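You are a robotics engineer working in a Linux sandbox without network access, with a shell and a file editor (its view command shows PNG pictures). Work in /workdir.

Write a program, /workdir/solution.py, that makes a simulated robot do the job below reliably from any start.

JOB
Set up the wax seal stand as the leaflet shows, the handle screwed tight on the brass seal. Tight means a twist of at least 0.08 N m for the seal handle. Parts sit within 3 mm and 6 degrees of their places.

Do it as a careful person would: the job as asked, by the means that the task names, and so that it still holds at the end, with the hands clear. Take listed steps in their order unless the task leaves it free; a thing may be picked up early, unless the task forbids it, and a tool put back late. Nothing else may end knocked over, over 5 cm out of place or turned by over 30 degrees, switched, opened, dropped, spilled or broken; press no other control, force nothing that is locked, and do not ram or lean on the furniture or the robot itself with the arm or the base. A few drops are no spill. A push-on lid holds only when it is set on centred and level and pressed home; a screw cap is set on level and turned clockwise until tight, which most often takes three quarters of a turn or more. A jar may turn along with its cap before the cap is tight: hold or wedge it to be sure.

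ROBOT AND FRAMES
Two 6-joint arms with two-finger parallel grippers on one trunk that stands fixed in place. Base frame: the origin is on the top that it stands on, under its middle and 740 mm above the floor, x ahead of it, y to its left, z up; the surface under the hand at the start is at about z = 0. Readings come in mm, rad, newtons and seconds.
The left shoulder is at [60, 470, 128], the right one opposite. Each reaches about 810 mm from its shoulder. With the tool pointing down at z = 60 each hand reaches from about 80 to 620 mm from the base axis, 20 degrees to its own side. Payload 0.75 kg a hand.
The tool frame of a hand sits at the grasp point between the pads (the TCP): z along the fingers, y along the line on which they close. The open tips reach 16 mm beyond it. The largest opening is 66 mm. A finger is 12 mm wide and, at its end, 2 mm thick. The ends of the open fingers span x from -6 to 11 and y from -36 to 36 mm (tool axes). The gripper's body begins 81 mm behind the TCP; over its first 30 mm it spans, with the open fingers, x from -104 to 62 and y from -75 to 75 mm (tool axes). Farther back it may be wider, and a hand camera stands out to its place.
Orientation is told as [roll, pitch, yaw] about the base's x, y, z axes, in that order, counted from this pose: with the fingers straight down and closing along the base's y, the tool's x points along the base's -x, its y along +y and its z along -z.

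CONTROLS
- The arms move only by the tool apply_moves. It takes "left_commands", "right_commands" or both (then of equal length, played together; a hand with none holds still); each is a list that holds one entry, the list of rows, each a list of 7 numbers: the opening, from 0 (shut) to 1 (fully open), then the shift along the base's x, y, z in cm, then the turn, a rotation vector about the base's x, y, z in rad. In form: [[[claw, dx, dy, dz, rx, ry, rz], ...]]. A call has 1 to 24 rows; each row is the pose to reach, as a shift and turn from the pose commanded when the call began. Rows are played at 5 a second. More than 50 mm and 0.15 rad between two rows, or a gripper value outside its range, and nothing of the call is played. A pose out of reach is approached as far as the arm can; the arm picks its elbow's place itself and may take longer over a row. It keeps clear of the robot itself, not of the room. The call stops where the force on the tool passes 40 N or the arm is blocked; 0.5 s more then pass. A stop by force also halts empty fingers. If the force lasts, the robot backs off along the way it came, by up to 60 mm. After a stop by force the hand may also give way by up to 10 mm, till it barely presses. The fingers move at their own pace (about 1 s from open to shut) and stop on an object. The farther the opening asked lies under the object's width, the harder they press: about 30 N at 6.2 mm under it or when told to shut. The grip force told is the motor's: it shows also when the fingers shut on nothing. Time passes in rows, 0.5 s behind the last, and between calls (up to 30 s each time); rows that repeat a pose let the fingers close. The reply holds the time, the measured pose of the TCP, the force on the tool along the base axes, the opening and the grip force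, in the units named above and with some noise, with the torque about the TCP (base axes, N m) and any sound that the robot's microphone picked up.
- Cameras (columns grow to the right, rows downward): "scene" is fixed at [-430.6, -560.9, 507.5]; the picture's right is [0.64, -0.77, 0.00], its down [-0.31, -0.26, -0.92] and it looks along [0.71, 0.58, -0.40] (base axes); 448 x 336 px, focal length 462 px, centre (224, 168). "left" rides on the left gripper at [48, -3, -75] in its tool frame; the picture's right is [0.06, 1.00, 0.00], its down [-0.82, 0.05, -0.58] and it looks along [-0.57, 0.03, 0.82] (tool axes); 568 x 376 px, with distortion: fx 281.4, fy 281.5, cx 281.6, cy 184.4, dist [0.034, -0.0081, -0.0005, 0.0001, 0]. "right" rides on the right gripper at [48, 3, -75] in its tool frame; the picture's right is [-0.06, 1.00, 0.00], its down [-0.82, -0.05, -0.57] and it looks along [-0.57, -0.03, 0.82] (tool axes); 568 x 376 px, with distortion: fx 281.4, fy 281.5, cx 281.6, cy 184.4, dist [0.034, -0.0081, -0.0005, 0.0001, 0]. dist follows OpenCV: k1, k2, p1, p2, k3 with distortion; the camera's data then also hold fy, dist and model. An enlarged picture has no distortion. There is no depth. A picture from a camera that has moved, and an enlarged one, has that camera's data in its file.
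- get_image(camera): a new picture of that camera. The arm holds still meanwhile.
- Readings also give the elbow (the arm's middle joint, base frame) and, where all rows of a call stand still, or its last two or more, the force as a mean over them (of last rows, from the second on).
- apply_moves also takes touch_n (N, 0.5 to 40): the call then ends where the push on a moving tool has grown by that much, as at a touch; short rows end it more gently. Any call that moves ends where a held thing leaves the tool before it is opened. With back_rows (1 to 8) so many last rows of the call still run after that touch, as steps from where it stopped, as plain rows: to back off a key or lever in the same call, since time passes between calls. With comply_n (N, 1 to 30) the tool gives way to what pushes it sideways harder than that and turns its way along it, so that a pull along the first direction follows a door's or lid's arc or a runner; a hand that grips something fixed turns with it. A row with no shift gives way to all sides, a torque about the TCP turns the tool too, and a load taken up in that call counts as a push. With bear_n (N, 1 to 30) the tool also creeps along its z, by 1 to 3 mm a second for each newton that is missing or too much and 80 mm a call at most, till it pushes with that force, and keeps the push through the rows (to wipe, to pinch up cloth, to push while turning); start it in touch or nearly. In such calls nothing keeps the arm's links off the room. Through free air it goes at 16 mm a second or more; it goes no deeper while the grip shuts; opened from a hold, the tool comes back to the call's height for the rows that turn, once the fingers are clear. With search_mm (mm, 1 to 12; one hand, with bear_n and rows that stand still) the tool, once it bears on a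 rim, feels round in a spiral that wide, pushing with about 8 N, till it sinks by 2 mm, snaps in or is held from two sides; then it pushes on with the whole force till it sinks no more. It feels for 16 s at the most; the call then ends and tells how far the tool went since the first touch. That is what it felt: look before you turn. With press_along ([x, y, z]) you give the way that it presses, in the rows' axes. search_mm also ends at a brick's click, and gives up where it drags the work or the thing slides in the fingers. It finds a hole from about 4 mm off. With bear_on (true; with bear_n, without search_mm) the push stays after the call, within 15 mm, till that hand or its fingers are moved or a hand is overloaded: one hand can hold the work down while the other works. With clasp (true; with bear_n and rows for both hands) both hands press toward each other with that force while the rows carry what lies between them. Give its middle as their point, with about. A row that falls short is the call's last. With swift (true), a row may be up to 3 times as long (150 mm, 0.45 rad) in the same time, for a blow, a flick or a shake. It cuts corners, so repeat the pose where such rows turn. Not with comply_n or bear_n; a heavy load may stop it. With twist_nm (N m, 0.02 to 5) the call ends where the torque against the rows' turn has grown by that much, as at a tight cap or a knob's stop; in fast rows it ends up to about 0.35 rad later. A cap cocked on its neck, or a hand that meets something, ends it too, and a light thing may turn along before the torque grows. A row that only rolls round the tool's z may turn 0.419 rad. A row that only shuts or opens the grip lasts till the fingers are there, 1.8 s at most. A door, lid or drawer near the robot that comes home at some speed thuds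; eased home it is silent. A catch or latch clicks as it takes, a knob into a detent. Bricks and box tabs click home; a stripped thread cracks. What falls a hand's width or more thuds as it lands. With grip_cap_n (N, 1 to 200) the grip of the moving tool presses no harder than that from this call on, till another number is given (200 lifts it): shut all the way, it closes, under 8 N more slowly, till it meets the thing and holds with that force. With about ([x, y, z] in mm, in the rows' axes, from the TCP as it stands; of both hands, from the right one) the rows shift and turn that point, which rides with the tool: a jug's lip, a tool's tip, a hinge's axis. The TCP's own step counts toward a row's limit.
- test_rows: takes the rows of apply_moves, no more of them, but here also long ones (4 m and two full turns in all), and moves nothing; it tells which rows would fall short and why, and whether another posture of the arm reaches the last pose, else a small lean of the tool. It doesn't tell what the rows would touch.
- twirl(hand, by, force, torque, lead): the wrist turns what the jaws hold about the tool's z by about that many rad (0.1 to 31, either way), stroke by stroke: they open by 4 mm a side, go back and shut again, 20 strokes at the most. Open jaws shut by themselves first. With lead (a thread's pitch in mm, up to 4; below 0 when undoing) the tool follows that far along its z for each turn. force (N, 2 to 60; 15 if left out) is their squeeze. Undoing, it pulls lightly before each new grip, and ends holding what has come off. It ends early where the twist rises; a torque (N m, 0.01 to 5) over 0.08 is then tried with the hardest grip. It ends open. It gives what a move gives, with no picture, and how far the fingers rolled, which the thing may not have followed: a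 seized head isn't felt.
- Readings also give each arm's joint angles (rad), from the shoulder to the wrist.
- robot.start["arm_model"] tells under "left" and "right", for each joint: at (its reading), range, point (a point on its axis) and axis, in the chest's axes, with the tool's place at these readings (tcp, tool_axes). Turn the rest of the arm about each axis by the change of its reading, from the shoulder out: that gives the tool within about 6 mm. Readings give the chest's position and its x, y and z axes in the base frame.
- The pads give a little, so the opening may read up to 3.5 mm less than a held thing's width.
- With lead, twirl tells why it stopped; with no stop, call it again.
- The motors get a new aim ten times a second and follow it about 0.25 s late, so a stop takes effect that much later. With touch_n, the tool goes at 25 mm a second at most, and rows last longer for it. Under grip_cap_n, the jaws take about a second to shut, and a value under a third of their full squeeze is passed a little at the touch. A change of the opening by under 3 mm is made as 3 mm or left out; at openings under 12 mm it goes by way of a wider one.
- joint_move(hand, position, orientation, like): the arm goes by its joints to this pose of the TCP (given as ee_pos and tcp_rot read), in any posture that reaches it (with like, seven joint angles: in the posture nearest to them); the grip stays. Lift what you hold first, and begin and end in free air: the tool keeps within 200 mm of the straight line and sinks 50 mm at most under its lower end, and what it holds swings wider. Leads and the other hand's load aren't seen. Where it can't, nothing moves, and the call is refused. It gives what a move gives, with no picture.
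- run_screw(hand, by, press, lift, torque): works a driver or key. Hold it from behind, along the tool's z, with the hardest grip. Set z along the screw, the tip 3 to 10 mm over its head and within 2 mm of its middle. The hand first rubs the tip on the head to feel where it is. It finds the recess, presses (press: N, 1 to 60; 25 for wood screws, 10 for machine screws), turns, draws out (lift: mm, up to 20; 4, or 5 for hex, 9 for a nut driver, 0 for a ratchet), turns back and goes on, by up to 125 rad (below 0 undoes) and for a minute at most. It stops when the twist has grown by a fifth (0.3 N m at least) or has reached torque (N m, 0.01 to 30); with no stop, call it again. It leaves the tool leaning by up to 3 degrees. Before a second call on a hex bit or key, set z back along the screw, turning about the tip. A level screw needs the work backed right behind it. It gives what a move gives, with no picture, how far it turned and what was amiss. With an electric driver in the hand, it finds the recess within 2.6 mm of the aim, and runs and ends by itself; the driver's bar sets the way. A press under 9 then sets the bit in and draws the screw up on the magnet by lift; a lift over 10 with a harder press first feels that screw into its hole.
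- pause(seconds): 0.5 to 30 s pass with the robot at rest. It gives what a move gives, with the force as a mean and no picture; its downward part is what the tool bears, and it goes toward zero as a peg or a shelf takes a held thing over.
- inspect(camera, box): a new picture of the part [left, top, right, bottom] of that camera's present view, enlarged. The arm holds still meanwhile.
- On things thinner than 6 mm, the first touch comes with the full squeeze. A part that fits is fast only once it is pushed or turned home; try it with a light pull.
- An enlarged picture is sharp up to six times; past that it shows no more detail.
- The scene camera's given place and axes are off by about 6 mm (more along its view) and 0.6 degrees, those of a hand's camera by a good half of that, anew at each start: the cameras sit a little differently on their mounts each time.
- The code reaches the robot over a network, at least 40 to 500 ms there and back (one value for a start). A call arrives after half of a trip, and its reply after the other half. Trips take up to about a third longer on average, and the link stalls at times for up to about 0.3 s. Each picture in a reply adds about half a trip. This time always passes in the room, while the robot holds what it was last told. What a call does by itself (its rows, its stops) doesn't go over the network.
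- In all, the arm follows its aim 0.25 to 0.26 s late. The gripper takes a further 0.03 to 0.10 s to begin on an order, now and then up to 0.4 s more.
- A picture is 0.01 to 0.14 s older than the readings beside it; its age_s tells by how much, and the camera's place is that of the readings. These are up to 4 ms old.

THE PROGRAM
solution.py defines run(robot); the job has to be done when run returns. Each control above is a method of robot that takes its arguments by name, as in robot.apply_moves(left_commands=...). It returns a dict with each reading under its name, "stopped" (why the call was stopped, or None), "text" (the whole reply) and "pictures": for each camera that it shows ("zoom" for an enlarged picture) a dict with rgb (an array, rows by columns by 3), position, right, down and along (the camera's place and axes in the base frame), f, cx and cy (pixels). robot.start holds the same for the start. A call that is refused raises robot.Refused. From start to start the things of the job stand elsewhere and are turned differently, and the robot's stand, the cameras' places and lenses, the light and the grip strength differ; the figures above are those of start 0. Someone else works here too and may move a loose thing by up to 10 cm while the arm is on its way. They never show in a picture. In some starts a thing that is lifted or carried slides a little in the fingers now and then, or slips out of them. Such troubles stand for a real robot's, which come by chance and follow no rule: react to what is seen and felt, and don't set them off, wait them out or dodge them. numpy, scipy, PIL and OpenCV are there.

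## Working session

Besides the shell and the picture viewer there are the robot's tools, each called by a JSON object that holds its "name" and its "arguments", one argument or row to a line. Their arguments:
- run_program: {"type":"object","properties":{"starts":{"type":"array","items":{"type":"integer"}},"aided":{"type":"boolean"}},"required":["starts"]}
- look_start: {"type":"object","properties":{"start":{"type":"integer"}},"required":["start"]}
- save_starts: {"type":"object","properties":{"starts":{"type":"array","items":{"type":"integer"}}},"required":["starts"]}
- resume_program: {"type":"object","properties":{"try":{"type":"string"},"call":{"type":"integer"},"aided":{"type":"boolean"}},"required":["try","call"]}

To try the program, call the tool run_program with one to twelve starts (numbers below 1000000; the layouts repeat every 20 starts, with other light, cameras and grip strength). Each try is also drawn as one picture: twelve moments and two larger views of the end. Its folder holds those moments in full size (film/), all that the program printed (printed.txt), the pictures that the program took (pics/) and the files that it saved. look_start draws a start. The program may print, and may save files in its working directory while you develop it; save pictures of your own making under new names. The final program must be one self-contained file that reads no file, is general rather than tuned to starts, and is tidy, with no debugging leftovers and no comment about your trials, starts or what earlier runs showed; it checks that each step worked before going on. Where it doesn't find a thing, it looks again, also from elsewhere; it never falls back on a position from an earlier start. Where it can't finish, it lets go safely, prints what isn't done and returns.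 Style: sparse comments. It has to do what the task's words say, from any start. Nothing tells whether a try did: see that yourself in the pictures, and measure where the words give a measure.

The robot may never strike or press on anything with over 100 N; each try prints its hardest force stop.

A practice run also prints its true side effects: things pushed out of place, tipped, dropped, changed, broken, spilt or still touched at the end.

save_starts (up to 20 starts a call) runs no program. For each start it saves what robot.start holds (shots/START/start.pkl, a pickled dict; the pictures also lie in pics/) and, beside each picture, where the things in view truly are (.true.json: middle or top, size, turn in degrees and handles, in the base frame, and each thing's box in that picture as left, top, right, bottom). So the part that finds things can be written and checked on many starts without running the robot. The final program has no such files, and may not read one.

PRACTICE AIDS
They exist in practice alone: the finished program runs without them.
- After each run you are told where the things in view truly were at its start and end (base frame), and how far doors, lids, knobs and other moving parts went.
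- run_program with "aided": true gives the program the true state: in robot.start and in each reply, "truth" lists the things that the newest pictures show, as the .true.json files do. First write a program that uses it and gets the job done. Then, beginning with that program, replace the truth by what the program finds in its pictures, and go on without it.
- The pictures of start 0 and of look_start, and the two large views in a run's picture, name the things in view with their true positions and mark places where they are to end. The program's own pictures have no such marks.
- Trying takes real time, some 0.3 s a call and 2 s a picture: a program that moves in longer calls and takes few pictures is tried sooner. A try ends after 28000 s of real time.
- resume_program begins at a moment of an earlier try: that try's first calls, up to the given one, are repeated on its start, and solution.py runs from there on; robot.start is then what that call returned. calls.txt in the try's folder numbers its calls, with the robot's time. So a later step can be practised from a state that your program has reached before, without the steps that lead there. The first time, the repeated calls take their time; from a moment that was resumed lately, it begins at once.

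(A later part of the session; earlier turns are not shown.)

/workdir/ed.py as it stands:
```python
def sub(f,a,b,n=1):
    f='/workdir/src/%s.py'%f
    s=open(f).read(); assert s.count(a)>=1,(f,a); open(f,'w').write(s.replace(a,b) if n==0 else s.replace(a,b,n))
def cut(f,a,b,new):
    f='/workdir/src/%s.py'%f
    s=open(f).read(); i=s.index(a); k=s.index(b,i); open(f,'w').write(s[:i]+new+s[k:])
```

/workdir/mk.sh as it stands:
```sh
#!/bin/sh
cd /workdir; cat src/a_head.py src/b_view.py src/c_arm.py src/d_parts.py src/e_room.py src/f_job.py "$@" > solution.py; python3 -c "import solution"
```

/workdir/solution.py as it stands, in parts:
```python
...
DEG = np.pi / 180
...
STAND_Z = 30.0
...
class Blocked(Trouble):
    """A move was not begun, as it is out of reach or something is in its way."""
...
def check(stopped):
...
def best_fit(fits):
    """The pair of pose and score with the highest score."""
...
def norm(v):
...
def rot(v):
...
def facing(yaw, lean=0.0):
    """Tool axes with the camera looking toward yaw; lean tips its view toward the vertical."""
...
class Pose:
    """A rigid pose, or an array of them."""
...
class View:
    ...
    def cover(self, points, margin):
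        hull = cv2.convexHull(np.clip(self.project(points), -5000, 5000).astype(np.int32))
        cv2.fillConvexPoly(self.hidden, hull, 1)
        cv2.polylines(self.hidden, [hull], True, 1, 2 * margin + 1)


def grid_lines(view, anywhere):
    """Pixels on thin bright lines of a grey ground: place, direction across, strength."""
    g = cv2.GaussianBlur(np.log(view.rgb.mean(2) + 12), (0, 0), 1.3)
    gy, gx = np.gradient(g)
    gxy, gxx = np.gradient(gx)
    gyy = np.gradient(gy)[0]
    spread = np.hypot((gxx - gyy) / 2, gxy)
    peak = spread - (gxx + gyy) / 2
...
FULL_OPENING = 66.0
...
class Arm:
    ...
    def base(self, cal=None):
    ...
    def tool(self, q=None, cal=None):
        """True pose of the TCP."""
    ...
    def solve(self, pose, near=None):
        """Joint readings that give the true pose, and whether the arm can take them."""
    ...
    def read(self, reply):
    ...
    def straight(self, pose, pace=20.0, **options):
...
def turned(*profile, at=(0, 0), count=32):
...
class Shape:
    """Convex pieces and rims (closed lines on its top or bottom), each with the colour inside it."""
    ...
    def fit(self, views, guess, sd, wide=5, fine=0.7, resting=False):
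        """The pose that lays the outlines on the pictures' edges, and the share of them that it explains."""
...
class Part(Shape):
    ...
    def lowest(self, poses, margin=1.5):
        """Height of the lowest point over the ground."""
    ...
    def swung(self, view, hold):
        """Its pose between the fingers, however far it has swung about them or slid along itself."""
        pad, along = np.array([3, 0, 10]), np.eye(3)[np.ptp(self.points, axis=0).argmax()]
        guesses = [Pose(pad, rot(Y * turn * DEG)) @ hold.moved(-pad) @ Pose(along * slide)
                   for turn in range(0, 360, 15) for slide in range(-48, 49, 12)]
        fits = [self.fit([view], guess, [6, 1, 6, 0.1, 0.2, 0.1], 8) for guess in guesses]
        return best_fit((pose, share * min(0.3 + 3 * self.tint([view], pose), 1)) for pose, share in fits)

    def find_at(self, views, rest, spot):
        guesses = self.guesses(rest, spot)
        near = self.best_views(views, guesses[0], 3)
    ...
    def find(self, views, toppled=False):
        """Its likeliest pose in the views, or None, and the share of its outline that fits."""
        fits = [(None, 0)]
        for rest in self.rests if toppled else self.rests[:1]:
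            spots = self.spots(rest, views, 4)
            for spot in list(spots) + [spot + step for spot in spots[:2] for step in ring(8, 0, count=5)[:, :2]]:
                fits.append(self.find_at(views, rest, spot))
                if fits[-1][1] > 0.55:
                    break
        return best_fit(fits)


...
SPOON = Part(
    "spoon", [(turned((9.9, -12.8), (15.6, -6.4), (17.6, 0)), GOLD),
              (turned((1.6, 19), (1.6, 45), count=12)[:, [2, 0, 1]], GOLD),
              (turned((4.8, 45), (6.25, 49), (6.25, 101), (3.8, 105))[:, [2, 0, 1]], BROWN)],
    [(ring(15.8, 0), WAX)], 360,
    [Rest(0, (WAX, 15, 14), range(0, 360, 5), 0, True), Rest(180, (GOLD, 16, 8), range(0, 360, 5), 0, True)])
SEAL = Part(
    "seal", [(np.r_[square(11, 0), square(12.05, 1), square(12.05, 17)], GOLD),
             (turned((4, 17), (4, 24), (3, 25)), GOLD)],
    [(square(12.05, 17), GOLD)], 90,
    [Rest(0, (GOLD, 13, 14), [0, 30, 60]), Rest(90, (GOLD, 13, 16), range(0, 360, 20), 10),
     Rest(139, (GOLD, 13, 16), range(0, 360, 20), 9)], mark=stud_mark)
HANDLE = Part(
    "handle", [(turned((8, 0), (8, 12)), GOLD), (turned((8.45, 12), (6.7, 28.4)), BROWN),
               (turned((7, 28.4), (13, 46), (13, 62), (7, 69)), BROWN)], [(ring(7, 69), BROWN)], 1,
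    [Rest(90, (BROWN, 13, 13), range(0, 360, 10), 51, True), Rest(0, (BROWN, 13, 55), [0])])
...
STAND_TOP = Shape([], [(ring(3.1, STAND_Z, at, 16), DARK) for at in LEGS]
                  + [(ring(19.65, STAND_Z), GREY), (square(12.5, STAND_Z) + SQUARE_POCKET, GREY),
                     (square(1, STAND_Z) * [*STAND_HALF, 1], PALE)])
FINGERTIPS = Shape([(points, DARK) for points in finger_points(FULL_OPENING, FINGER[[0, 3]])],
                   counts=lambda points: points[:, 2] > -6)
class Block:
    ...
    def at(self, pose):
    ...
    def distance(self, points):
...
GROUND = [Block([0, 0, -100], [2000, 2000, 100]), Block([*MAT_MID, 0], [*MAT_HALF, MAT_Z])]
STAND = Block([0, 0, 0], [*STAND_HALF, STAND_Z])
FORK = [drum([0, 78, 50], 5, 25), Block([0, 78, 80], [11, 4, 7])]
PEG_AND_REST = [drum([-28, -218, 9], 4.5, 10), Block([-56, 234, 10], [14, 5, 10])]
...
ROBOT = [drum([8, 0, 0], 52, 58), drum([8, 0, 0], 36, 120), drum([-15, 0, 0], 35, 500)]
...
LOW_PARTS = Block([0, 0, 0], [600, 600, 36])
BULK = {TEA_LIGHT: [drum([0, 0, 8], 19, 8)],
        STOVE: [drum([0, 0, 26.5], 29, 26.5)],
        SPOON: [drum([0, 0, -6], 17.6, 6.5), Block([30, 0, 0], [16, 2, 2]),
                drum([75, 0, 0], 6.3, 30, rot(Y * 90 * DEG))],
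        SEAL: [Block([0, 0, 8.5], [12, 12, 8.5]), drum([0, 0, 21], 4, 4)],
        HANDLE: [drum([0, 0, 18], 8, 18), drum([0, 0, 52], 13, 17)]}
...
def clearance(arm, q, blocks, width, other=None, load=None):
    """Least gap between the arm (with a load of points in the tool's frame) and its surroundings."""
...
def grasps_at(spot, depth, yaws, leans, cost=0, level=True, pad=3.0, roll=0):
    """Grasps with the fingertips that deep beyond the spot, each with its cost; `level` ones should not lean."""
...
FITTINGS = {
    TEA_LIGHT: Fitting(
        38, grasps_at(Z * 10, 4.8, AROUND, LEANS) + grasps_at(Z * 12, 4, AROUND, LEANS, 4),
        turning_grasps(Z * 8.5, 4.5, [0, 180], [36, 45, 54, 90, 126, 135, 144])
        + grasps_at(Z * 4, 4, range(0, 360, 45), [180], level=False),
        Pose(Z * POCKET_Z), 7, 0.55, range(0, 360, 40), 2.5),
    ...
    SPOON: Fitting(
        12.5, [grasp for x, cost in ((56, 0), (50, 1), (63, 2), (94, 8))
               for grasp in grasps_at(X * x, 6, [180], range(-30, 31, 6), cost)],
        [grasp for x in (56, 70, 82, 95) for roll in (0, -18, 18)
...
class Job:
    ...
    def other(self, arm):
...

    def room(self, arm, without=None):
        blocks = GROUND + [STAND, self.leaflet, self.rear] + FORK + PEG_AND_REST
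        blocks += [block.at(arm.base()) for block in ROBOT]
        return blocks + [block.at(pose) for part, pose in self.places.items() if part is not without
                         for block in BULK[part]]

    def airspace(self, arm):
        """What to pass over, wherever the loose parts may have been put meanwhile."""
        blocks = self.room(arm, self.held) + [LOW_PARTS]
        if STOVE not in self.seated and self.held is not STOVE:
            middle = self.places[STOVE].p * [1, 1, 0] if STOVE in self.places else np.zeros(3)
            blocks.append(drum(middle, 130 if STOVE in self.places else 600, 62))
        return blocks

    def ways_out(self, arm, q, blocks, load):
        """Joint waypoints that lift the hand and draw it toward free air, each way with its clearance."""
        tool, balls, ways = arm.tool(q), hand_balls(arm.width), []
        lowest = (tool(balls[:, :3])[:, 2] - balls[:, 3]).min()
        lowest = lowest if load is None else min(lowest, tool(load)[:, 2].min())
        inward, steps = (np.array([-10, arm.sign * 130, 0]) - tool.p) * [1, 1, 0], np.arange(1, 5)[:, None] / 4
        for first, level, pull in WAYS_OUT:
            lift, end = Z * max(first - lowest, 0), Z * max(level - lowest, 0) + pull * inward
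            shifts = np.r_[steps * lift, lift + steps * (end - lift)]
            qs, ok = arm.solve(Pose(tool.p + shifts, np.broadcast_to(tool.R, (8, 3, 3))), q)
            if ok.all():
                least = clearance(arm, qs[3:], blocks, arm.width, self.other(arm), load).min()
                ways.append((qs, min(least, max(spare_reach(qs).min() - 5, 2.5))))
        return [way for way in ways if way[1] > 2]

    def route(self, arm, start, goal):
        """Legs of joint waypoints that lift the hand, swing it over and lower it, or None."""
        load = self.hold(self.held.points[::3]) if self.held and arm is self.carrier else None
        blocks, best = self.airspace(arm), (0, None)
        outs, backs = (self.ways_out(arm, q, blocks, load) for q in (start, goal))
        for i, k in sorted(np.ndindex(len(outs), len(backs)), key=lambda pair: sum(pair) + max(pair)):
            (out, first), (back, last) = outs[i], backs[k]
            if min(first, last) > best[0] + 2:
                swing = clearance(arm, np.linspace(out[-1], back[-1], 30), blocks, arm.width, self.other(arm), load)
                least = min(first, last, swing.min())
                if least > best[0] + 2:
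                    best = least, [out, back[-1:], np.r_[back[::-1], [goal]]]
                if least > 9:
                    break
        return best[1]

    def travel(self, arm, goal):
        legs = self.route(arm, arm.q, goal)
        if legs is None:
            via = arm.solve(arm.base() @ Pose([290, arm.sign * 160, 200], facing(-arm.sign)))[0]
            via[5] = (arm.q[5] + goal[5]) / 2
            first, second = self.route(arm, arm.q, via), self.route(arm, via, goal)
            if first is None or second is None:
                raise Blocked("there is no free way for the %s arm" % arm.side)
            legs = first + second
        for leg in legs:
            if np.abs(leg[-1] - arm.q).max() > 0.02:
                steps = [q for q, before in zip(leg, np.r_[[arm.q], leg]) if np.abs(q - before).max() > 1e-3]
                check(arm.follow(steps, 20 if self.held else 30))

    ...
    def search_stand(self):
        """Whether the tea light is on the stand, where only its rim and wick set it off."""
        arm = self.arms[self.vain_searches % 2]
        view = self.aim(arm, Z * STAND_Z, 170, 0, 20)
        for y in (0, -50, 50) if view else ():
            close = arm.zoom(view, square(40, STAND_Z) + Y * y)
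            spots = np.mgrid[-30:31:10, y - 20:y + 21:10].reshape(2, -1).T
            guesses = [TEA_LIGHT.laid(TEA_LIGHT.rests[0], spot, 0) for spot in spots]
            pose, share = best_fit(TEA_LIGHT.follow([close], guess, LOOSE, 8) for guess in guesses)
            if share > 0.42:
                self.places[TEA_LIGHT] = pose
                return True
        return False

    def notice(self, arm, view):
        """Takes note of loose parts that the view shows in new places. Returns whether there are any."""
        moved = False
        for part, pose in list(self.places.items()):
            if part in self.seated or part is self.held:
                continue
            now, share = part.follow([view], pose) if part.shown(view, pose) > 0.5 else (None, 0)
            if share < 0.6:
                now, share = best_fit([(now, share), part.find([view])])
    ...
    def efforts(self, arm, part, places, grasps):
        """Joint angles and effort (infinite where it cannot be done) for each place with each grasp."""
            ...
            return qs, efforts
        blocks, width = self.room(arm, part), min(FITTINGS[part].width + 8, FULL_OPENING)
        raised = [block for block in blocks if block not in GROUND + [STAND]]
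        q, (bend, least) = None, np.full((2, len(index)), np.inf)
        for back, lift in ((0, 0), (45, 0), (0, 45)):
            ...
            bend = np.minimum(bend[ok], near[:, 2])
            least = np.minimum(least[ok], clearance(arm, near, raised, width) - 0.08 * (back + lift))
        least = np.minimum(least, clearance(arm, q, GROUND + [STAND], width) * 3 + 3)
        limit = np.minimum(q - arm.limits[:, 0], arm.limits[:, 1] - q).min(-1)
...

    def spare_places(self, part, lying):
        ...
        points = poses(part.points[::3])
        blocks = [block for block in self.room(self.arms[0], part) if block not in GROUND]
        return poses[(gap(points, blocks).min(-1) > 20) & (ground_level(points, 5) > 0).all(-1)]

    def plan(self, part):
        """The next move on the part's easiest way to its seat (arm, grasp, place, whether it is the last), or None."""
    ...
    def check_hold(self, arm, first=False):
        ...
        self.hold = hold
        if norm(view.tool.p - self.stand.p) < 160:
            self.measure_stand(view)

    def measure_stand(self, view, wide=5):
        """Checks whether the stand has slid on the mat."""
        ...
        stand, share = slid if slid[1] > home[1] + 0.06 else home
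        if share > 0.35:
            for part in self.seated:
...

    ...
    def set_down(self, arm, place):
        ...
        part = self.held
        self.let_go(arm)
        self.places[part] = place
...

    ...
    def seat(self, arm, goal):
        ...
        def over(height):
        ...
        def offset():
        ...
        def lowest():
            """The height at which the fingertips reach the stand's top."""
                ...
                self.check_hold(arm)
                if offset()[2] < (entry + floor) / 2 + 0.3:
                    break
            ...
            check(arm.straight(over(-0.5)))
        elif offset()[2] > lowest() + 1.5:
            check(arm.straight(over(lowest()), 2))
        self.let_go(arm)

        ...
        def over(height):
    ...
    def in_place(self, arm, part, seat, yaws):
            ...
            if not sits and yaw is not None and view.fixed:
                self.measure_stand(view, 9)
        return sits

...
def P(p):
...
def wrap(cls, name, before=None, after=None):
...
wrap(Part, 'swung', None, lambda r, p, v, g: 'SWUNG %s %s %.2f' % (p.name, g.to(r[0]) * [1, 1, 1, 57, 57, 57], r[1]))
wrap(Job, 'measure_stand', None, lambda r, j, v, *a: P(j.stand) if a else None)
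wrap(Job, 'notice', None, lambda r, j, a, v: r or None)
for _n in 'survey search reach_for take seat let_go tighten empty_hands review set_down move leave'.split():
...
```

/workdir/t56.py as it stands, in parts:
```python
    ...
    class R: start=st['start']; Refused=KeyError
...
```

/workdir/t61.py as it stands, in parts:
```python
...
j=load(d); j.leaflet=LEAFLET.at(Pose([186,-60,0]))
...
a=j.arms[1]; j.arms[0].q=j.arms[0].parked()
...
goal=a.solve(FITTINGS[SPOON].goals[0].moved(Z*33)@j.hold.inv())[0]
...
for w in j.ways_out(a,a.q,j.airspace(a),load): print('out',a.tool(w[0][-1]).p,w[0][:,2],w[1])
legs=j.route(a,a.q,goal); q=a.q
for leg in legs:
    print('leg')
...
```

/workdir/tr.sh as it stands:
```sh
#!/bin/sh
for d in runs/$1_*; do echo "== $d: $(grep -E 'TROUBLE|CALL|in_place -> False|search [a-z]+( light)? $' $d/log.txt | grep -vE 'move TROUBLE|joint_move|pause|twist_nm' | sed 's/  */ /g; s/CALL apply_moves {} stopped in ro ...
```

```bash
cd /workdir; mkdir -p old/src_ctx12 && cp src/*.py old/src_ctx12/ && python3 - <<'E'
from ed import *
# dense check of the ways out
sub('f_job','''                least = clearance(arm, qs[3:], blocks, arm.width, self.other(arm), load).min()
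''','''                least = clearance(arm, np.linspace(qs[3:-1], qs[4:], 7), blocks, arm.width, self.other(arm), load).min()
''')
sub('f_job','np.linspace(out[-1], back[-1], 30)','np.linspace(out[-1], back[-1], 60)')
# room with the stand where it is
cut('f_job','    def room(self, arm, without=None):','    def airspace','''    def obstacles(self, arm, without=None):
        """All that rises from the table, the mat and the stand's top."""
        blocks = [self.leaflet, self.rear] + PEG_AND_REST + [block.at(self.stand) for block in FORK]
        blocks += [block.at(arm.base()) for block in ROBOT]
        return blocks + [block.at(pose) for part, pose in self.places.items() if part is not without
                         for block in BULK[part]]

''')
sub('f_job','blocks = self.room(arm, self.held) + [LOW_PARTS]','blocks = self.obstacles(arm, self.held) + GROUND + [LOW_PARTS]')
sub('f_job','''        blocks, width = self.room(arm, part), min(FITTINGS[part].width + 8, FULL_OPENING)
        raised = [block for block in blocks if block not in GROUND + [STAND]]
''','''        blocks, width = self.obstacles(arm, part), min(FITTINGS[part].width + 8, FULL_OPENING)
''')
sub('f_job','clearance(arm, near, raised, width)','clearance(arm, near, blocks, width)')
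sub('f_job','clearance(arm, q, GROUND + [STAND], width)','clearance(arm, q, GROUND + [STAND.at(self.stand)], width)')
sub('f_job','blocks = [block for block in self.room(self.arms[0], part) if block not in GROUND]','blocks = self.obstacles(self.arms[0], part) + [STAND.at(self.stand)]')
# spoon grasps
sub('f_job','''[grasp for x, cost in ((56, 0), (50, 1), (63, 2), (94, 8))
               for grasp in grasps_at(X * x, 6, [180], range(-30, 31, 6), cost)],''','''[grasp for x, roll, cost in ((56, 0, 0), (56, 6, 3), (56, -6, 3), (50, 0, 1), (63, 0, 2), (94, 0, 8))
               for grasp in grasps_at(X * x, 6, [180], range(-30, 31, 6), cost, roll=roll)],''')
# masks
sub('b_view','''        cv2.polylines(self.hidden, [hull], True, 1, 2 * margin + 1)
''','''        cv2.polylines(self.hidden, [hull], True, 1, 2 * margin + 1)

    def without(self, bodies):
        """The same view with these convex bodies hidden."""
        view = copy.copy(self)
        view.hidden = self.hidden.copy()
        for points in bodies:
            view.cover(points, 3)
        return view
''')
sub('d_parts','''        fits = [(None, 0)]
        for rest in''','''        fits = [(None, 0)]
        if self is SEAL:
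            views = [view.without([BRASS_FORK]) for view in views]
        for rest in''')
sub('d_parts','''FINGERTIPS = Shape(''','''BRASS_FORK = turned((10, STAND_Z), (13, 75), (13, 88), at=(0, 78), count=12)
FINGERTIPS = Shape(''')
cut('f_job','    def measure_stand(self, view, wide=5):','        if share > 0.35:','''    def measure_stand(self, view, far=False):
        """Checks whether the stand has slid on the mat; `far` needs a view of most of it."""
        view = view.without((view.tool @ self.hold if part is self.held else pose)(points)
                            for part, pose in self.places.items() for points, _ in part.pieces)
        home = STAND_TOP.fit([view], Pose(), [0.4, 0.4, 0.01, 0.001, 0.001, 0.005], 2)
        slid = STAND_TOP.fit([view], self.stand, [3, 3, 0.01, 0.001, 0.001, 0.02])
        stand, share = slid if slid[1] > home[1] + 0.06 else home
        if far and share < 0.5:
            guesses = (Pose([x, y, 0]) for x, y in product(range(-48, 49, 8), repeat=2))
            pushed = best_fit(STAND_TOP.fit([view], guess, [8, 8, 0.01, 0.001, 0.001, 0.1], 8) for guess in guesses)
            stand, share = pushed if pushed[1] > max(share + 0.18, 0.48) else (stand, share)
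''')
sub('f_job','''        if norm(view.tool.p - self.stand.p) < 160:
            self.measure_stand(view)
''','''        if norm(view.tool.p - self.stand.p) < 160:
            self.measure_stand(view, STAND.at(self.stand).distance(view.tool.p * [1, 1, 0]) < -10)
''')
sub('f_job','self.measure_stand(view, 9)','self.measure_stand(view, True)')
# last push
sub('f_job','''            return False

        self.travel(arm, arm.solve(over(entry + 22))[0])''','''            return False

        def sunk():
            """Lowers it as far as the fingers can go along, unless it meets something."""
            for slack in (1.5, 3.8):
                if offset()[2] > lowest() + slack:
                    check(arm.straight(over(lowest()), 2))
            return offset()[2] < lowest() + 4.8

        self.travel(arm, arm.solve(over(entry + 22))[0])''')
sub('f_job','if offset()[2] < (entry + floor) / 2 + 0.3:','if offset()[2] < (entry + floor) / 2 + 0.3 and (part is HANDLE or sunk()):')
sub('f_job','''        elif offset()[2] > lowest() + 1.5:
            check(arm.straight(over(lowest()), 2))
        self.let_go''','''        self.let_go''')
sub('z_log',"lambda r, j, v, *a: P(j.stand) if a else None","lambda r, j, v, *a: 'FAR ' + P(j.stand) if norm(j.stand.p) > 4 else None")
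E
grep -n "room(" src/*.py; ./mk.sh; awk 'length>120' solution.py; python3 t61.py | head -24
```

```text
[ 1.3   0.93  0.72 -0.23  1.42 -1.78] [1.   0.37 1.45 0.25 1.08 2.55] [1.01 0.38 1.44 0.24 1.09 2.55]
out [-31.72 157.16  64.6 ] [0.7  0.69 0.67 0.64 0.64 0.64 0.64 0.64] 10.576763944029807
out [-31.72 157.16  77.6 ] [0.7  0.67 0.64 0.6  0.6  0.6  0.6  0.6 ] 7.5566893114449645
out [-31.72 157.16  91.6 ] [0.69 0.65 0.6  0.54 0.54 0.54 0.54 0.54] 4.007175810255383
out [-23.03  42.3   91.59] [0.7  0.69 0.67 0.64 0.92 1.12 1.28 1.42] 2.062336797961846
leg
[ 1.3   0.93  0.7  -0.23  1.45 -1.79] [-31.72 157.16  47.05] fork 37.2 load 70.6 stove 72.0
[ 1.3   0.93  0.67 -0.23  1.48 -1.79] [-31.72 157.16  57.23] fork 44.8 load 70.6 stove 78.2
[ 1.3   0.93  0.64 -0.23  1.51 -1.8 ] [-31.72 157.16  67.41] fork 51.0 load 70.6 stove 85.0
[ 1.3   0.93  0.6  -0.23  1.55 -1.81] [-31.72 157.16  77.6 ] fork 54.5 load 70.1 stove 92.3
[ 1.3   0.93  0.6  -0.23  1.55 -1.81] [-31.72 157.16  77.6 ] fork 54.5 load 70.1 stove 92.3
[ 1.3   0.93  0.6  -0.23  1.55 -1.81] [-31.72 157.16  77.6 ] fork 54.5 load 70.1 stove 92.3
[ 1.3   0.93  0.6  -0.23  1.55 -1.81] [-31.72 157.16  77.6 ] fork 54.5 load 70.1 stove 92.3
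[ 1.3   0.93  0.6  -0.23  1.55 -1.81] [-31.72 157.16  77.6 ] fork 54.5 load 70.1 stove 92.3
leg
[ 1.26  0.85  0.72 -0.18  1.5  -1.43] [-19.91 142.52  86.22] fork 39.3 load 39.3 stove 92.0
[ 1.22  0.77  0.84 -0.13  1.45 -1.06] [ -9.87 125.78  94.33] fork 11.6 load 11.6 stove 61.8
[ 1.17  0.68  0.95 -0.08  1.4  -0.68] [ -1.72 107.2  101.82] fork 8.6 load 8.6 stove 32.5
[ 1.13  0.6   1.07 -0.04  1.35 -0.31] [  4.48  87.05 108.57] fork 4.5 load 14.5 stove 11.5
[1.09 0.52 1.19 0.01 1.3  0.07] [  8.68  65.59 114.47] fork 12.0 load 15.6 stove 5.8
[1.04 0.44 1.31 0.06 1.25 0.44] [ 10.86  43.1  119.41] fork 28.1 load 32.0 stove 11.4
[1.   0.36 1.43 0.11 1.2  0.82] [ 11.04  19.85 123.25] fork 49.2 load 54.0 stove 19.2
[0.96 0.28 1.55 0.16 1.15 1.19] [  9.27  -3.91 125.88] fork 64.5 load 64.5 stove 26.4
[0.91 0.2  1.67 0.21 1.1  1.57] [  5.63 -27.95 127.19] fork 70.7 load 70.7 stove 31.6
```

```bash
cd /workdir; python3 - <<'E'
from ed import *
sub('f_job','"""Legs of joint waypoints that lift the hand, swing it over and lower it, or None."""','"""The clearance and the legs of joint waypoints that lift the hand, swing it over and lower it."""')
sub('f_job','blocks, best = self.airspace(arm), (0, None)','blocks, best = self.airspace(arm), (0, [])')
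sub('f_job','''                    break
        return best[1]

    def travel''','''                    break
        return best

    def travel''')
cut('f_job','        legs = self.route(arm, arm.q, goal)','        for leg in legs:','''        least, legs = self.route(arm, arm.q, goal)
        if least < 9:
            via = arm.solve(arm.base() @ Pose([290, arm.sign * 160, 200], facing(-arm.sign)))[0]
            via[5] = (arm.q[5] + goal[5]) / 2
            (first, out), (second, back) = self.route(arm, arm.q, via), self.route(arm, via, goal)
            legs = out + back if min(first, second) > least + 2 else legs
        if not legs:
            raise Blocked("there is no free way for the %s arm" % arm.side)
''')
sub('z_log',"wrap(Job, 'notice'","wrap(Job, 'route', None, lambda r, j, a, s, g: 'THIN %.1f %s %s' % (r[0], a.tool(s).p.round(), a.tool(g).p.round()) if r[0] < 9 else None)\nwrap(Job, 'notice'")
E
./mk.sh; awk 'length>120' solution.py; cat >> t61.py <<'E'
E
python3 - <<'E'
s=open('/workdir/t61.py').read()
s=s[:s.index('legs=j.route')]+'''
print(j.route(a,a.q,goal)[0])
via = a.solve(a.base() @ Pose([290, a.sign * 160, 200], facing(-a.sign)))[0]; via[5]=(a.q[5]+goal[5])/2
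print(j.route(a,a.q,via)[0],j.route(a,via,goal)[0])
j.held=None; j.places[SPOON]=Pose([-81.62,156.49,21.56],rot(np.array([4.2,4.2,.4])*DEG))
r=j.plan(SPOON); print(r[0].side,r[3],(j.places[SPOON]@r[1]).p,(j.places[SPOON]@r[1]).R[:,2])
'''
open('/workdir/t61.py','w').write(s)
E
python3 t61.py
```

```text
[ 1.3   0.93  0.72 -0.23  1.42 -1.78] [1.   0.37 1.45 0.25 1.08 2.55] [1.01 0.38 1.44 0.24 1.09 2.55]
out [-31.72 157.16  64.6 ] [0.7  0.69 0.67 0.64 0.64 0.64 0.64 0.64] 10.576763944029807
out [-31.72 157.16  77.6 ] [0.7  0.67 0.64 0.6  0.6  0.6  0.6  0.6 ] 7.5566893114449645
out [-31.72 157.16  91.6 ] [0.69 0.65 0.6  0.54 0.54 0.54 0.54 0.54] 4.007175810255383
out [-23.03  42.3   91.59] [0.7  0.69 0.67 0.64 0.92 1.12 1.28 1.42] 2.062336797961846
4.003533226036666
10.576763944029807 25.299380674484077
left True [-26.96 157.34  27.84] [-0.18 -0.03 -0.98]
```

```bash
cd /workdir; ./mk.sh src/z_log.py
```

```text
(no output)
```

{"name": "run_program", "arguments": {
  "starts": [258,298,479,480,481,482,483,484,485,486,487,488]
}}

```text
start 258: the program ran to its end; ended at 882 s after 613 calls; force stops 0; side effects: none; picture: runs/067_start258/film.png
truly, at the start (base frame, mm): tea light middle [422.0, 127.0, 15.0], turned -105.0 degrees; wax stove middle [417.0, -291.0, 35.0], turned -27.0 degrees; melting spoon middle [256.0, 81.0, 15.0], turned -179.0 degrees; brass seal middle [291.0, -245.0, 21.0], turned 4.0 degrees; seal handle middle [287.0, -413.0, 12.0], turned -138.0 degrees; marble stand middle [295.0, -75.0, 47.0], turned -90.0 degrees; wax seal board middle [315.0, -75.0, 10.0], turned -90.0 degrees; wax seal stand leaflet middle [575.0, -127.0, 133.0], turned -91.0 degrees
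truly, at the end (base frame, mm): tea light middle [294.0, -76.0, 30.0], turned -140.0 degrees; wax stove middle [295.0, -76.0, 50.0], turned 0.0 degrees; melting spoon middle [295.0, -32.0, 80.0], turned -90.0 degrees; brass seal middle [295.0, -143.0, 36.0], turned -1.0 degrees; seal handle middle [295.0, -143.0, 75.0], turned -124.0 degrees; marble stand middle [295.0, -75.0, 47.0], turned -90.0 degrees; wax seal stand leaflet middle [575.0, -127.0, 133.0], turned -91.0 degrees; wax seal board middle [315.0, -75.0, 10.0], turned -90.0 degrees

start 298: the program ran to its end; ended at 952 s after 578 calls; force stops 0; side effects: none; picture: runs/067_start298/film.png
truly, at the start (base frame, mm): tea light middle [422.0, 127.0, 15.0], turned -105.0 degrees; wax stove middle [417.0, -291.0, 35.0], turned -27.0 degrees; melting spoon middle [256.0, 82.0, 15.0], turned -179.0 degrees; brass seal middle [291.0, -245.0, 21.0], turned 4.0 degrees; seal handle middle [287.0, -413.0, 12.0], turned -138.0 degrees; marble stand middle [295.0, -75.0, 47.0], turned -90.0 degrees; wax seal board middle [315.0, -75.0, 10.0], turned -90.0 degrees; wax seal stand leaflet middle [575.0, -127.0, 133.0], turned -91.0 degrees
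truly, at the end (base frame, mm): tea light middle [295.0, -73.0, 30.0], turned -159.0 degrees; wax stove middle [296.0, -73.0, 50.0], turned 0.0 degrees; melting spoon middle [296.0, -30.0, 80.0], turned -90.0 degrees; brass seal middle [296.0, -142.0, 36.0], turned -2.0 degrees; seal handle middle [296.0, -142.0, 75.0], turned -129.0 degrees; envelope pack middle [620.0, 415.0, 10.0], turned -83.0 degrees; jute twine middle [630.0, -505.0, 37.0], turned 90.0 degrees; marble stand middle [296.0, -74.0, 47.0], turned -90.0 degrees; wax seal stand leaflet middle [575.0, -127.0, 133.0], turned -91.0 degrees; wax seal board middle [315.0, -75.0, 10.0], turned -90.0 degrees

start 479: the program ran to its end; ended at 765 s after 480 calls; force stops 0; side effects: none; picture: runs/067_start479/film.png
truly, at the start (base frame, mm): tea light middle [374.0, 1.0, 15.0], turned 173.0 degrees; wax stove middle [272.0, -212.0, 35.0], turned -146.0 degrees; melting spoon middle [215.0, 223.0, 15.0], turned 165.0 degrees; brass seal middle [147.0, -163.0, 21.0], turned 148.0 degrees; seal handle middle [366.0, -271.0, 20.0], turned -166.0 degrees; marble stand middle [245.0, -25.0, 47.0], turned -90.0 degrees; wax seal board middle [265.0, -25.0, 10.0], turned -90.0 degrees; wax seal stand leaflet middle [553.0, -113.0, 133.0], turned -91.0 degrees
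truly, at the end (base frame, mm): tea light middle [245.0, -25.0, 30.0], turned 167.0 degrees; wax stove middle [245.0, -25.0, 50.0], turned -90.0 degrees; melting spoon middle [245.0, 19.0, 80.0], turned -90.0 degrees; brass seal middle [245.0, -93.0, 36.0], turned 178.0 degrees; seal handle middle [245.0, -93.0, 75.0], turned 152.0 degrees; jute twine middle [580.0, -455.0, 37.0], turned 90.0 degrees; envelope pack middle [570.0, 465.0, 10.0], turned -83.0 degrees; wax seal stand leaflet middle [553.0, -113.0, 133.0], turned -91.0 degrees; marble stand middle [245.0, -25.0, 47.0], turned -90.0 degrees; wax seal board middle [265.0, -25.0, 10.0], turned -90.0 degrees

start 480: the program ran to its end; ended at 802 s after 510 calls; force stops 0; side effects: none; picture: runs/067_start480/film.png
truly, at the start (base frame, mm): tea light middle [281.0, -31.0, 15.0], turned 124.0 degrees; wax stove middle [317.0, -195.0, 35.0], turned -108.0 degrees; melting spoon middle [261.0, 190.0, 11.0], turned 158.0 degrees; brass seal middle [103.0, -192.0, 21.0], turned 160.0 degrees; seal handle middle [158.0, -219.0, 20.0], turned 135.0 degrees; marble stand middle [195.0, -75.0, 47.0], turned -90.0 degrees; wax seal board middle [215.0, -75.0, 10.0], turned -90.0 degrees; wax seal stand leaflet middle [481.0, -130.0, 133.0], turned -92.0 degrees; jute twine middle [530.0, -505.0, 37.0], turned 90.0 degrees
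truly, at the end (base frame, mm): tea light middle [195.0, -74.0, 30.0], turned 118.0 degrees; wax stove middle [195.0, -74.0, 50.0], turned -90.0 degrees; melting spoon middle [195.0, -31.0, 80.0], turned -90.0 degrees; brass seal middle [195.0, -143.0, 36.0], turned 88.0 degrees; seal handle middle [195.0, -143.0, 75.0], turned 152.0 degrees; jute twine middle [530.0, -505.0, 37.0], turned 90.0 degrees; wax seal stand leaflet middle [481.0, -130.0, 133.0], turned -92.0 degrees; marble stand middle [195.0, -75.0, 47.0], turned -90.0 degrees; wax seal board middle [215.0, -75.0, 10.0], turned -90.0 degrees

start 481: the program ran to its end; ended at 887 s after 557 calls; force stops 0; side effects: none; picture: runs/067_start481/film.png
truly, at the start (base frame, mm): tea light middle [334.0, 185.0, 15.0], turned -46.0 degrees; wax stove middle [357.0, 35.0, 35.0], turned -45.0 degrees; melting spoon middle [170.0, 222.0, 14.0], turned 7.0 degrees; brass seal middle [132.0, -231.0, 17.0], turned -123.0 degrees; seal handle middle [227.0, -133.0, 20.0], turned -179.0 degrees; wax seal stand leaflet middle [526.0, -28.0, 133.0], turned -89.0 degrees; marble stand middle [245.0, 25.0, 47.0], turned -90.0 degrees; wax seal board middle [265.0, 25.0, 10.0], turned -90.0 degrees; envelope pack middle [570.0, 515.0, 10.0], turned -83.0 degrees; jute twine middle [580.0, -405.0, 37.0], turned 90.0 degrees
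truly, at the end (base frame, mm): tea light middle [245.0, 25.0, 30.0], turned -40.0 degrees; wax stove middle [245.0, 25.0, 50.0], turned -90.0 degrees; melting spoon middle [245.0, 69.0, 80.0], turned -90.0 degrees; brass seal middle [245.0, -42.0, 36.0], turned 178.0 degrees; seal handle middle [245.0, -42.0, 75.0], turned 106.0 degrees; jute twine middle [580.0, -405.0, 37.0], turned 90.0 degrees; marble stand middle [245.0, 26.0, 47.0], turned -90.0 degrees; wax seal board middle [265.0, 25.0, 10.0], turned -90.0 degrees; wax seal stand leaflet middle [526.0, -28.0, 133.0], turned -89.0 degrees

start 482: the program ran to its end; ended at 698 s after 497 calls; force stops 0; side effects: none; picture: runs/067_start482/film.png
truly, at the start (base frame, mm): tea light middle [306.0, 90.0, 15.0], turned 148.0 degrees; wax stove middle [301.0, -110.0, 35.0], turned 121.0 degrees; melting spoon middle [155.0, 246.0, 15.0], turned 25.0 degrees; brass seal middle [107.0, -220.0, 21.0], turned 28.0 degrees; seal handle middle [276.0, -206.0, 20.0], turned 94.0 degrees; wax seal stand leaflet middle [484.0, 8.0, 133.0], turned -94.0 degrees; marble stand middle [195.0, 25.0, 47.0], turned -90.0 degrees; wax seal board middle [215.0, 25.0, 10.0], turned -90.0 degrees; jute twine middle [530.0, -405.0, 37.0], turned 90.0 degrees
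truly, at the end (base frame, mm): tea light middle [195.0, 25.0, 30.0], turned 157.0 degrees; wax stove middle [195.0, 25.0, 50.0], turned 180.0 degrees; melting spoon middle [195.0, 69.0, 80.0], turned -90.0 degrees; brass seal middle [195.0, -43.0, 36.0], turned -2.0 degrees; seal handle middle [195.0, -43.0, 75.0], turned 107.0 degrees; jute twine middle [530.0, -405.0, 37.0], turned 90.0 degrees; envelope pack middle [520.0, 515.0, 10.0], turned -83.0 degrees; marble stand middle [195.0, 25.0, 47.0], turned -90.0 degrees; wax seal board middle [215.0, 25.0, 10.0], turned -90.0 degrees; wax seal stand leaflet middle [484.0, 8.0, 133.0], turned -94.0 degrees

start 483: the program ran to its end; ended at 768 s after 515 calls; force stops 0; side effects: none; picture: runs/067_start483/film.png
truly, at the start (base frame, mm): tea light middle [290.0, 8.0, 15.0], turned -75.0 degrees; wax stove middle [281.0, -138.0, 35.0], turned 162.0 degrees; melting spoon middle [241.0, 253.0, 15.0], turned 14.0 degrees; brass seal middle [125.0, -185.0, 21.0], turned -173.0 degrees; seal handle middle [300.0, -233.0, 17.0], turned -90.0 degrees; wax seal stand leaflet middle [480.0, 91.0, 133.0], turned -86.0 degrees; marble stand middle [195.0, 25.0, 47.0], turned -90.0 degrees; wax seal board middle [215.0, 25.0, 10.0], turned -90.0 degrees; jute twine middle [530.0, -405.0, 37.0], turned 90.0 degrees
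truly, at the end (base frame, mm): tea light middle [195.0, 25.0, 30.0], turned -77.0 degrees; wax stove middle [195.0, 26.0, 50.0], turned 180.0 degrees; melting spoon middle [195.0, 69.0, 80.0], turned -91.0 degrees; brass seal middle [195.0, -43.0, 36.0], turned 178.0 degrees; seal handle middle [195.0, -43.0, 75.0], turned -138.0 degrees; jute twine middle [530.0, -405.0, 37.0], turned 90.0 degrees; wax seal stand leaflet middle [480.0, 91.0, 133.0], turned -86.0 degrees; marble stand middle [195.0, 25.0, 47.0], turned -90.0 degrees

start 484: the program ran to its end; ended at 771 s after 487 calls; force stops 0; side effects: none; picture: runs/067_start484/film.png
truly, at the start (base frame, mm): tea light middle [256.0, 159.0, 15.0], turned -71.0 degrees; wax stove middle [357.0, -197.0, 35.0], turned 124.0 degrees; melting spoon middle [140.0, 169.0, 12.0], turned -74.0 degrees; seal handle middle [161.0, -193.0, 19.0], turned -178.0 degrees; wax seal stand leaflet middle [524.0, 43.0, 133.0], turned -87.0 degrees; marble stand middle [245.0, -25.0, 47.0], turned -90.0 degrees; wax seal board middle [265.0, -25.0, 10.0], turned -90.0 degrees; jute twine middle [580.0, -455.0, 37.0], turned 90.0 degrees
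truly, at the end (base frame, mm): tea light middle [245.0, -25.0, 30.0], turned -64.0 degrees; wax stove middle [245.0, -25.0, 50.0], turned 180.0 degrees; melting spoon middle [245.0, 19.0, 80.0], turned -90.0 degrees; brass seal middle [245.0, -93.0, 36.0], turned 88.0 degrees; seal handle middle [245.0, -93.0, 75.0], turned -178.0 degrees; jute twine middle [580.0, -455.0, 37.0], turned 90.0 degrees; wax seal stand leaflet middle [524.0, 43.0, 133.0], turned -87.0 degrees; marble stand middle [245.0, -25.0, 47.0], turned -90.0 degrees; wax seal board middle [265.0, -25.0, 10.0], turned -90.0 degrees

start 485: the program ran to its end; ended at 731 s after 512 calls; force stops 0; side effects: none; picture: runs/067_start485/film.png
truly, at the start (base frame, mm): tea light middle [327.0, 71.0, 15.0], turned 165.0 degrees; wax stove middle [359.0, -58.0, 35.0], turned 161.0 degrees; melting spoon middle [198.0, 142.0, 15.0], turned -180.0 degrees; brass seal middle [232.0, -211.0, 21.0], turned -25.0 degrees; seal handle middle [285.0, -343.0, 17.0], turned -84.0 degrees; marble stand middle [245.0, -75.0, 47.0], turned -90.0 degrees; wax seal board middle [265.0, -75.0, 10.0], turned -90.0 degrees; wax seal stand leaflet middle [542.0, -165.0, 133.0], turned -97.0 degrees; jute twine middle [580.0, -505.0, 37.0], turned 90.0 degrees
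truly, at the end (base frame, mm): tea light middle [245.0, -76.0, 30.0], turned 128.0 degrees; wax stove middle [244.0, -76.0, 50.0], turned 180.0 degrees; melting spoon middle [245.0, -32.0, 80.0], turned -91.0 degrees; brass seal middle [244.0, -143.0, 36.0], turned -2.0 degrees; seal handle middle [244.0, -143.0, 75.0], turned 11.0 degrees; jute twine middle [580.0, -505.0, 37.0], turned 90.0 degrees; wax seal stand leaflet middle [542.0, -165.0, 133.0], turned -97.0 degrees; marble stand middle [245.0, -75.0, 47.0], turned -90.0 degrees; wax seal board middle [265.0, -75.0, 10.0], turned -90.0 degrees

start 486: the program ran to its end; ended at 776 s after 479 calls; force stops 0; side effects: none; picture: runs/067_start486/film.png
truly, at the start (base frame, mm): tea light middle [344.0, 138.0, 15.0], turned 166.0 degrees; wax stove middle [367.0, 25.0, 35.0], turned -9.0 degrees; melting spoon middle [265.0, 290.0, 11.0], turned 161.0 degrees; brass seal middle [152.0, 124.0, 21.0], turned 175.0 degrees; seal handle middle [176.0, -10.0, 20.0], turned 67.0 degrees; marble stand middle [245.0, 25.0, 47.0], turned -90.0 degrees; wax seal board middle [265.0, 25.0, 10.0], turned -90.0 degrees; wax seal stand leaflet middle [521.0, -5.0, 133.0], turned -92.0 degrees; envelope pack middle [570.0, 515.0, 10.0], turned -83.0 degrees
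truly, at the end (base frame, mm): tea light middle [245.0, 25.0, 30.0], turned 166.0 degrees; wax stove middle [245.0, 25.0, 50.0], turned 0.0 degrees; melting spoon middle [245.0, 69.0, 80.0], turned -90.0 degrees; brass seal middle [245.0, -43.0, 36.0], turned -92.0 degrees; seal handle middle [245.0, -43.0, 75.0], turned 167.0 degrees; jute twine middle [580.0, -405.0, 37.0], turned 90.0 degrees; marble stand middle [245.0, 25.0, 47.0], turned -90.0 degrees; wax seal board middle [265.0, 25.0, 10.0], turned -90.0 degrees

start 487: the program ran to its end; ended at 819 s after 535 calls; force stops 0; side effects: none; picture: runs/067_start487/film.png
truly, at the start (base frame, mm): tea light middle [265.0, 135.0, 15.0], turned 14.0 degrees; wax stove middle [310.0, 57.0, 35.0], turned 27.0 degrees; melting spoon middle [106.0, 125.0, 15.0], turned -86.0 degrees; brass seal middle [124.0, -55.0, 21.0], turned 166.0 degrees; seal handle middle [105.0, -250.0, 19.0], turned 7.0 degrees; wax seal stand leaflet middle [505.0, 73.0, 133.0], turned -91.0 degrees; marble stand middle [195.0, -25.0, 47.0], turned -90.0 degrees; wax seal board middle [215.0, -25.0, 10.0], turned -90.0 degrees; jute twine middle [530.0, -455.0, 37.0], turned 90.0 degrees; envelope pack middle [520.0, 465.0, 10.0], turned -83.0 degrees
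truly, at the end (base frame, mm): tea light middle [195.0, -25.0, 30.0], turned 12.0 degrees; wax stove middle [195.0, -25.0, 50.0], turned 0.0 degrees; melting spoon middle [195.0, 19.0, 80.0], turned -90.0 degrees; brass seal middle [195.0, -93.0, 36.0], turned 89.0 degrees; seal handle middle [195.0, -93.0, 75.0], turned 172.0 degrees; jute twine middle [530.0, -455.0, 37.0], turned 90.0 degrees; wax seal stand leaflet middle [505.0, 73.0, 133.0], turned -91.0 degrees

start 488: the program ran to its end; ended at 696 s after 489 calls; force stops 0; side effects: none; picture: runs/067_start488/film.png
truly, at the start (base frame, mm): tea light middle [211.0, 230.0, 15.0], turned -34.0 degrees; wax stove middle [295.0, 29.0, 35.0], turned -71.0 degrees; melting spoon middle [121.0, 265.0, 14.0], turned -84.0 degrees; brass seal middle [124.0, -45.0, 21.0], turned 139.0 degrees; seal handle middle [130.0, -195.0, 20.0], turned -64.0 degrees; marble stand middle [195.0, 25.0, 47.0], turned -90.0 degrees; wax seal stand leaflet middle [481.0, 107.0, 133.0], turned -82.0 degrees; wax seal board middle [215.0, 25.0, 10.0], turned -90.0 degrees; envelope pack middle [520.0, 515.0, 10.0], turned -83.0 degrees
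truly, at the end (base frame, mm): tea light middle [195.0, 24.0, 30.0], turned -36.0 degrees; wax stove middle [195.0, 25.0, 50.0], turned -90.0 degrees; melting spoon middle [195.0, 69.0, 80.0], turned -90.0 degrees; brass seal middle [195.0, -43.0, 36.0], turned 179.0 degrees; seal handle middle [195.0, -43.0, 75.0], turned 137.0 degrees; jute twine middle [530.0, -405.0, 37.0], turned 90.0 degrees; wax seal stand leaflet middle [481.0, 107.0, 133.0], turned -82.0 degrees; marble stand middle [195.0, 25.0, 47.0], turned -90.0 degrees; wax seal board middle [215.0, 25.0, 10.0], turned -90.0 degrees
```

```bash
cd /workdir; ./tr.sh 067; cat runs/067_*/printed.txt; grep -aE "THIN|FAR" runs/067_*/log.txt | cut -c1-150 | head -60
```

```text
== runs/067_start258:  144 in_place -> False tea light miss [ 0.64 -2.99 4.91 -14.85 -4.49 -3.03]|
== runs/067_start298:  83 in_place -> False tea light miss [ 1.58 -2.42 3.45 -12.4 -8.77 -2.75]| 281 in_place -> False spoon miss [-0.48 1.28 0.62 0.2 4.48 0.25]|
== runs/067_start479: 
== runs/067_start480:  122 take TROUBLE the spoon was not gripped| 139 search spoon |
== runs/067_start481: 
== runs/067_start482:  178 in_place -> False spoon miss [ 0.07 -0.49 0.67 0.23 -3.66 0.06]|
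== runs/067_start483: 
== runs/067_start484: 
== runs/067_start485: 
== runs/067_start486: 
== runs/067_start487:  72 search stove | 251 (right hand): the held thing left the tool; the commanded pose is now | 251 set_down TROUBLE a move was stopped: stopped in row 5 (right hand): th| 266 search handle |
== runs/067_start488:  197 in_place -> False spoon miss [-0.01 0.5 0.67 -0.18 4.61 0.31]|
runs/067_start485/log.txt:   9   route -> THIN 0.0 [ 33. 228. 202.] [-158.  217.  206.]
runs/067_start485/log.txt:   9   route -> THIN 0.0 [ 49. 236. 200.] [-158.  217.  206.]
runs/067_start486/log.txt: 107    route -> THIN 7.7 [ -9.  -0. 107.] [ 47. 295. 106.]
```

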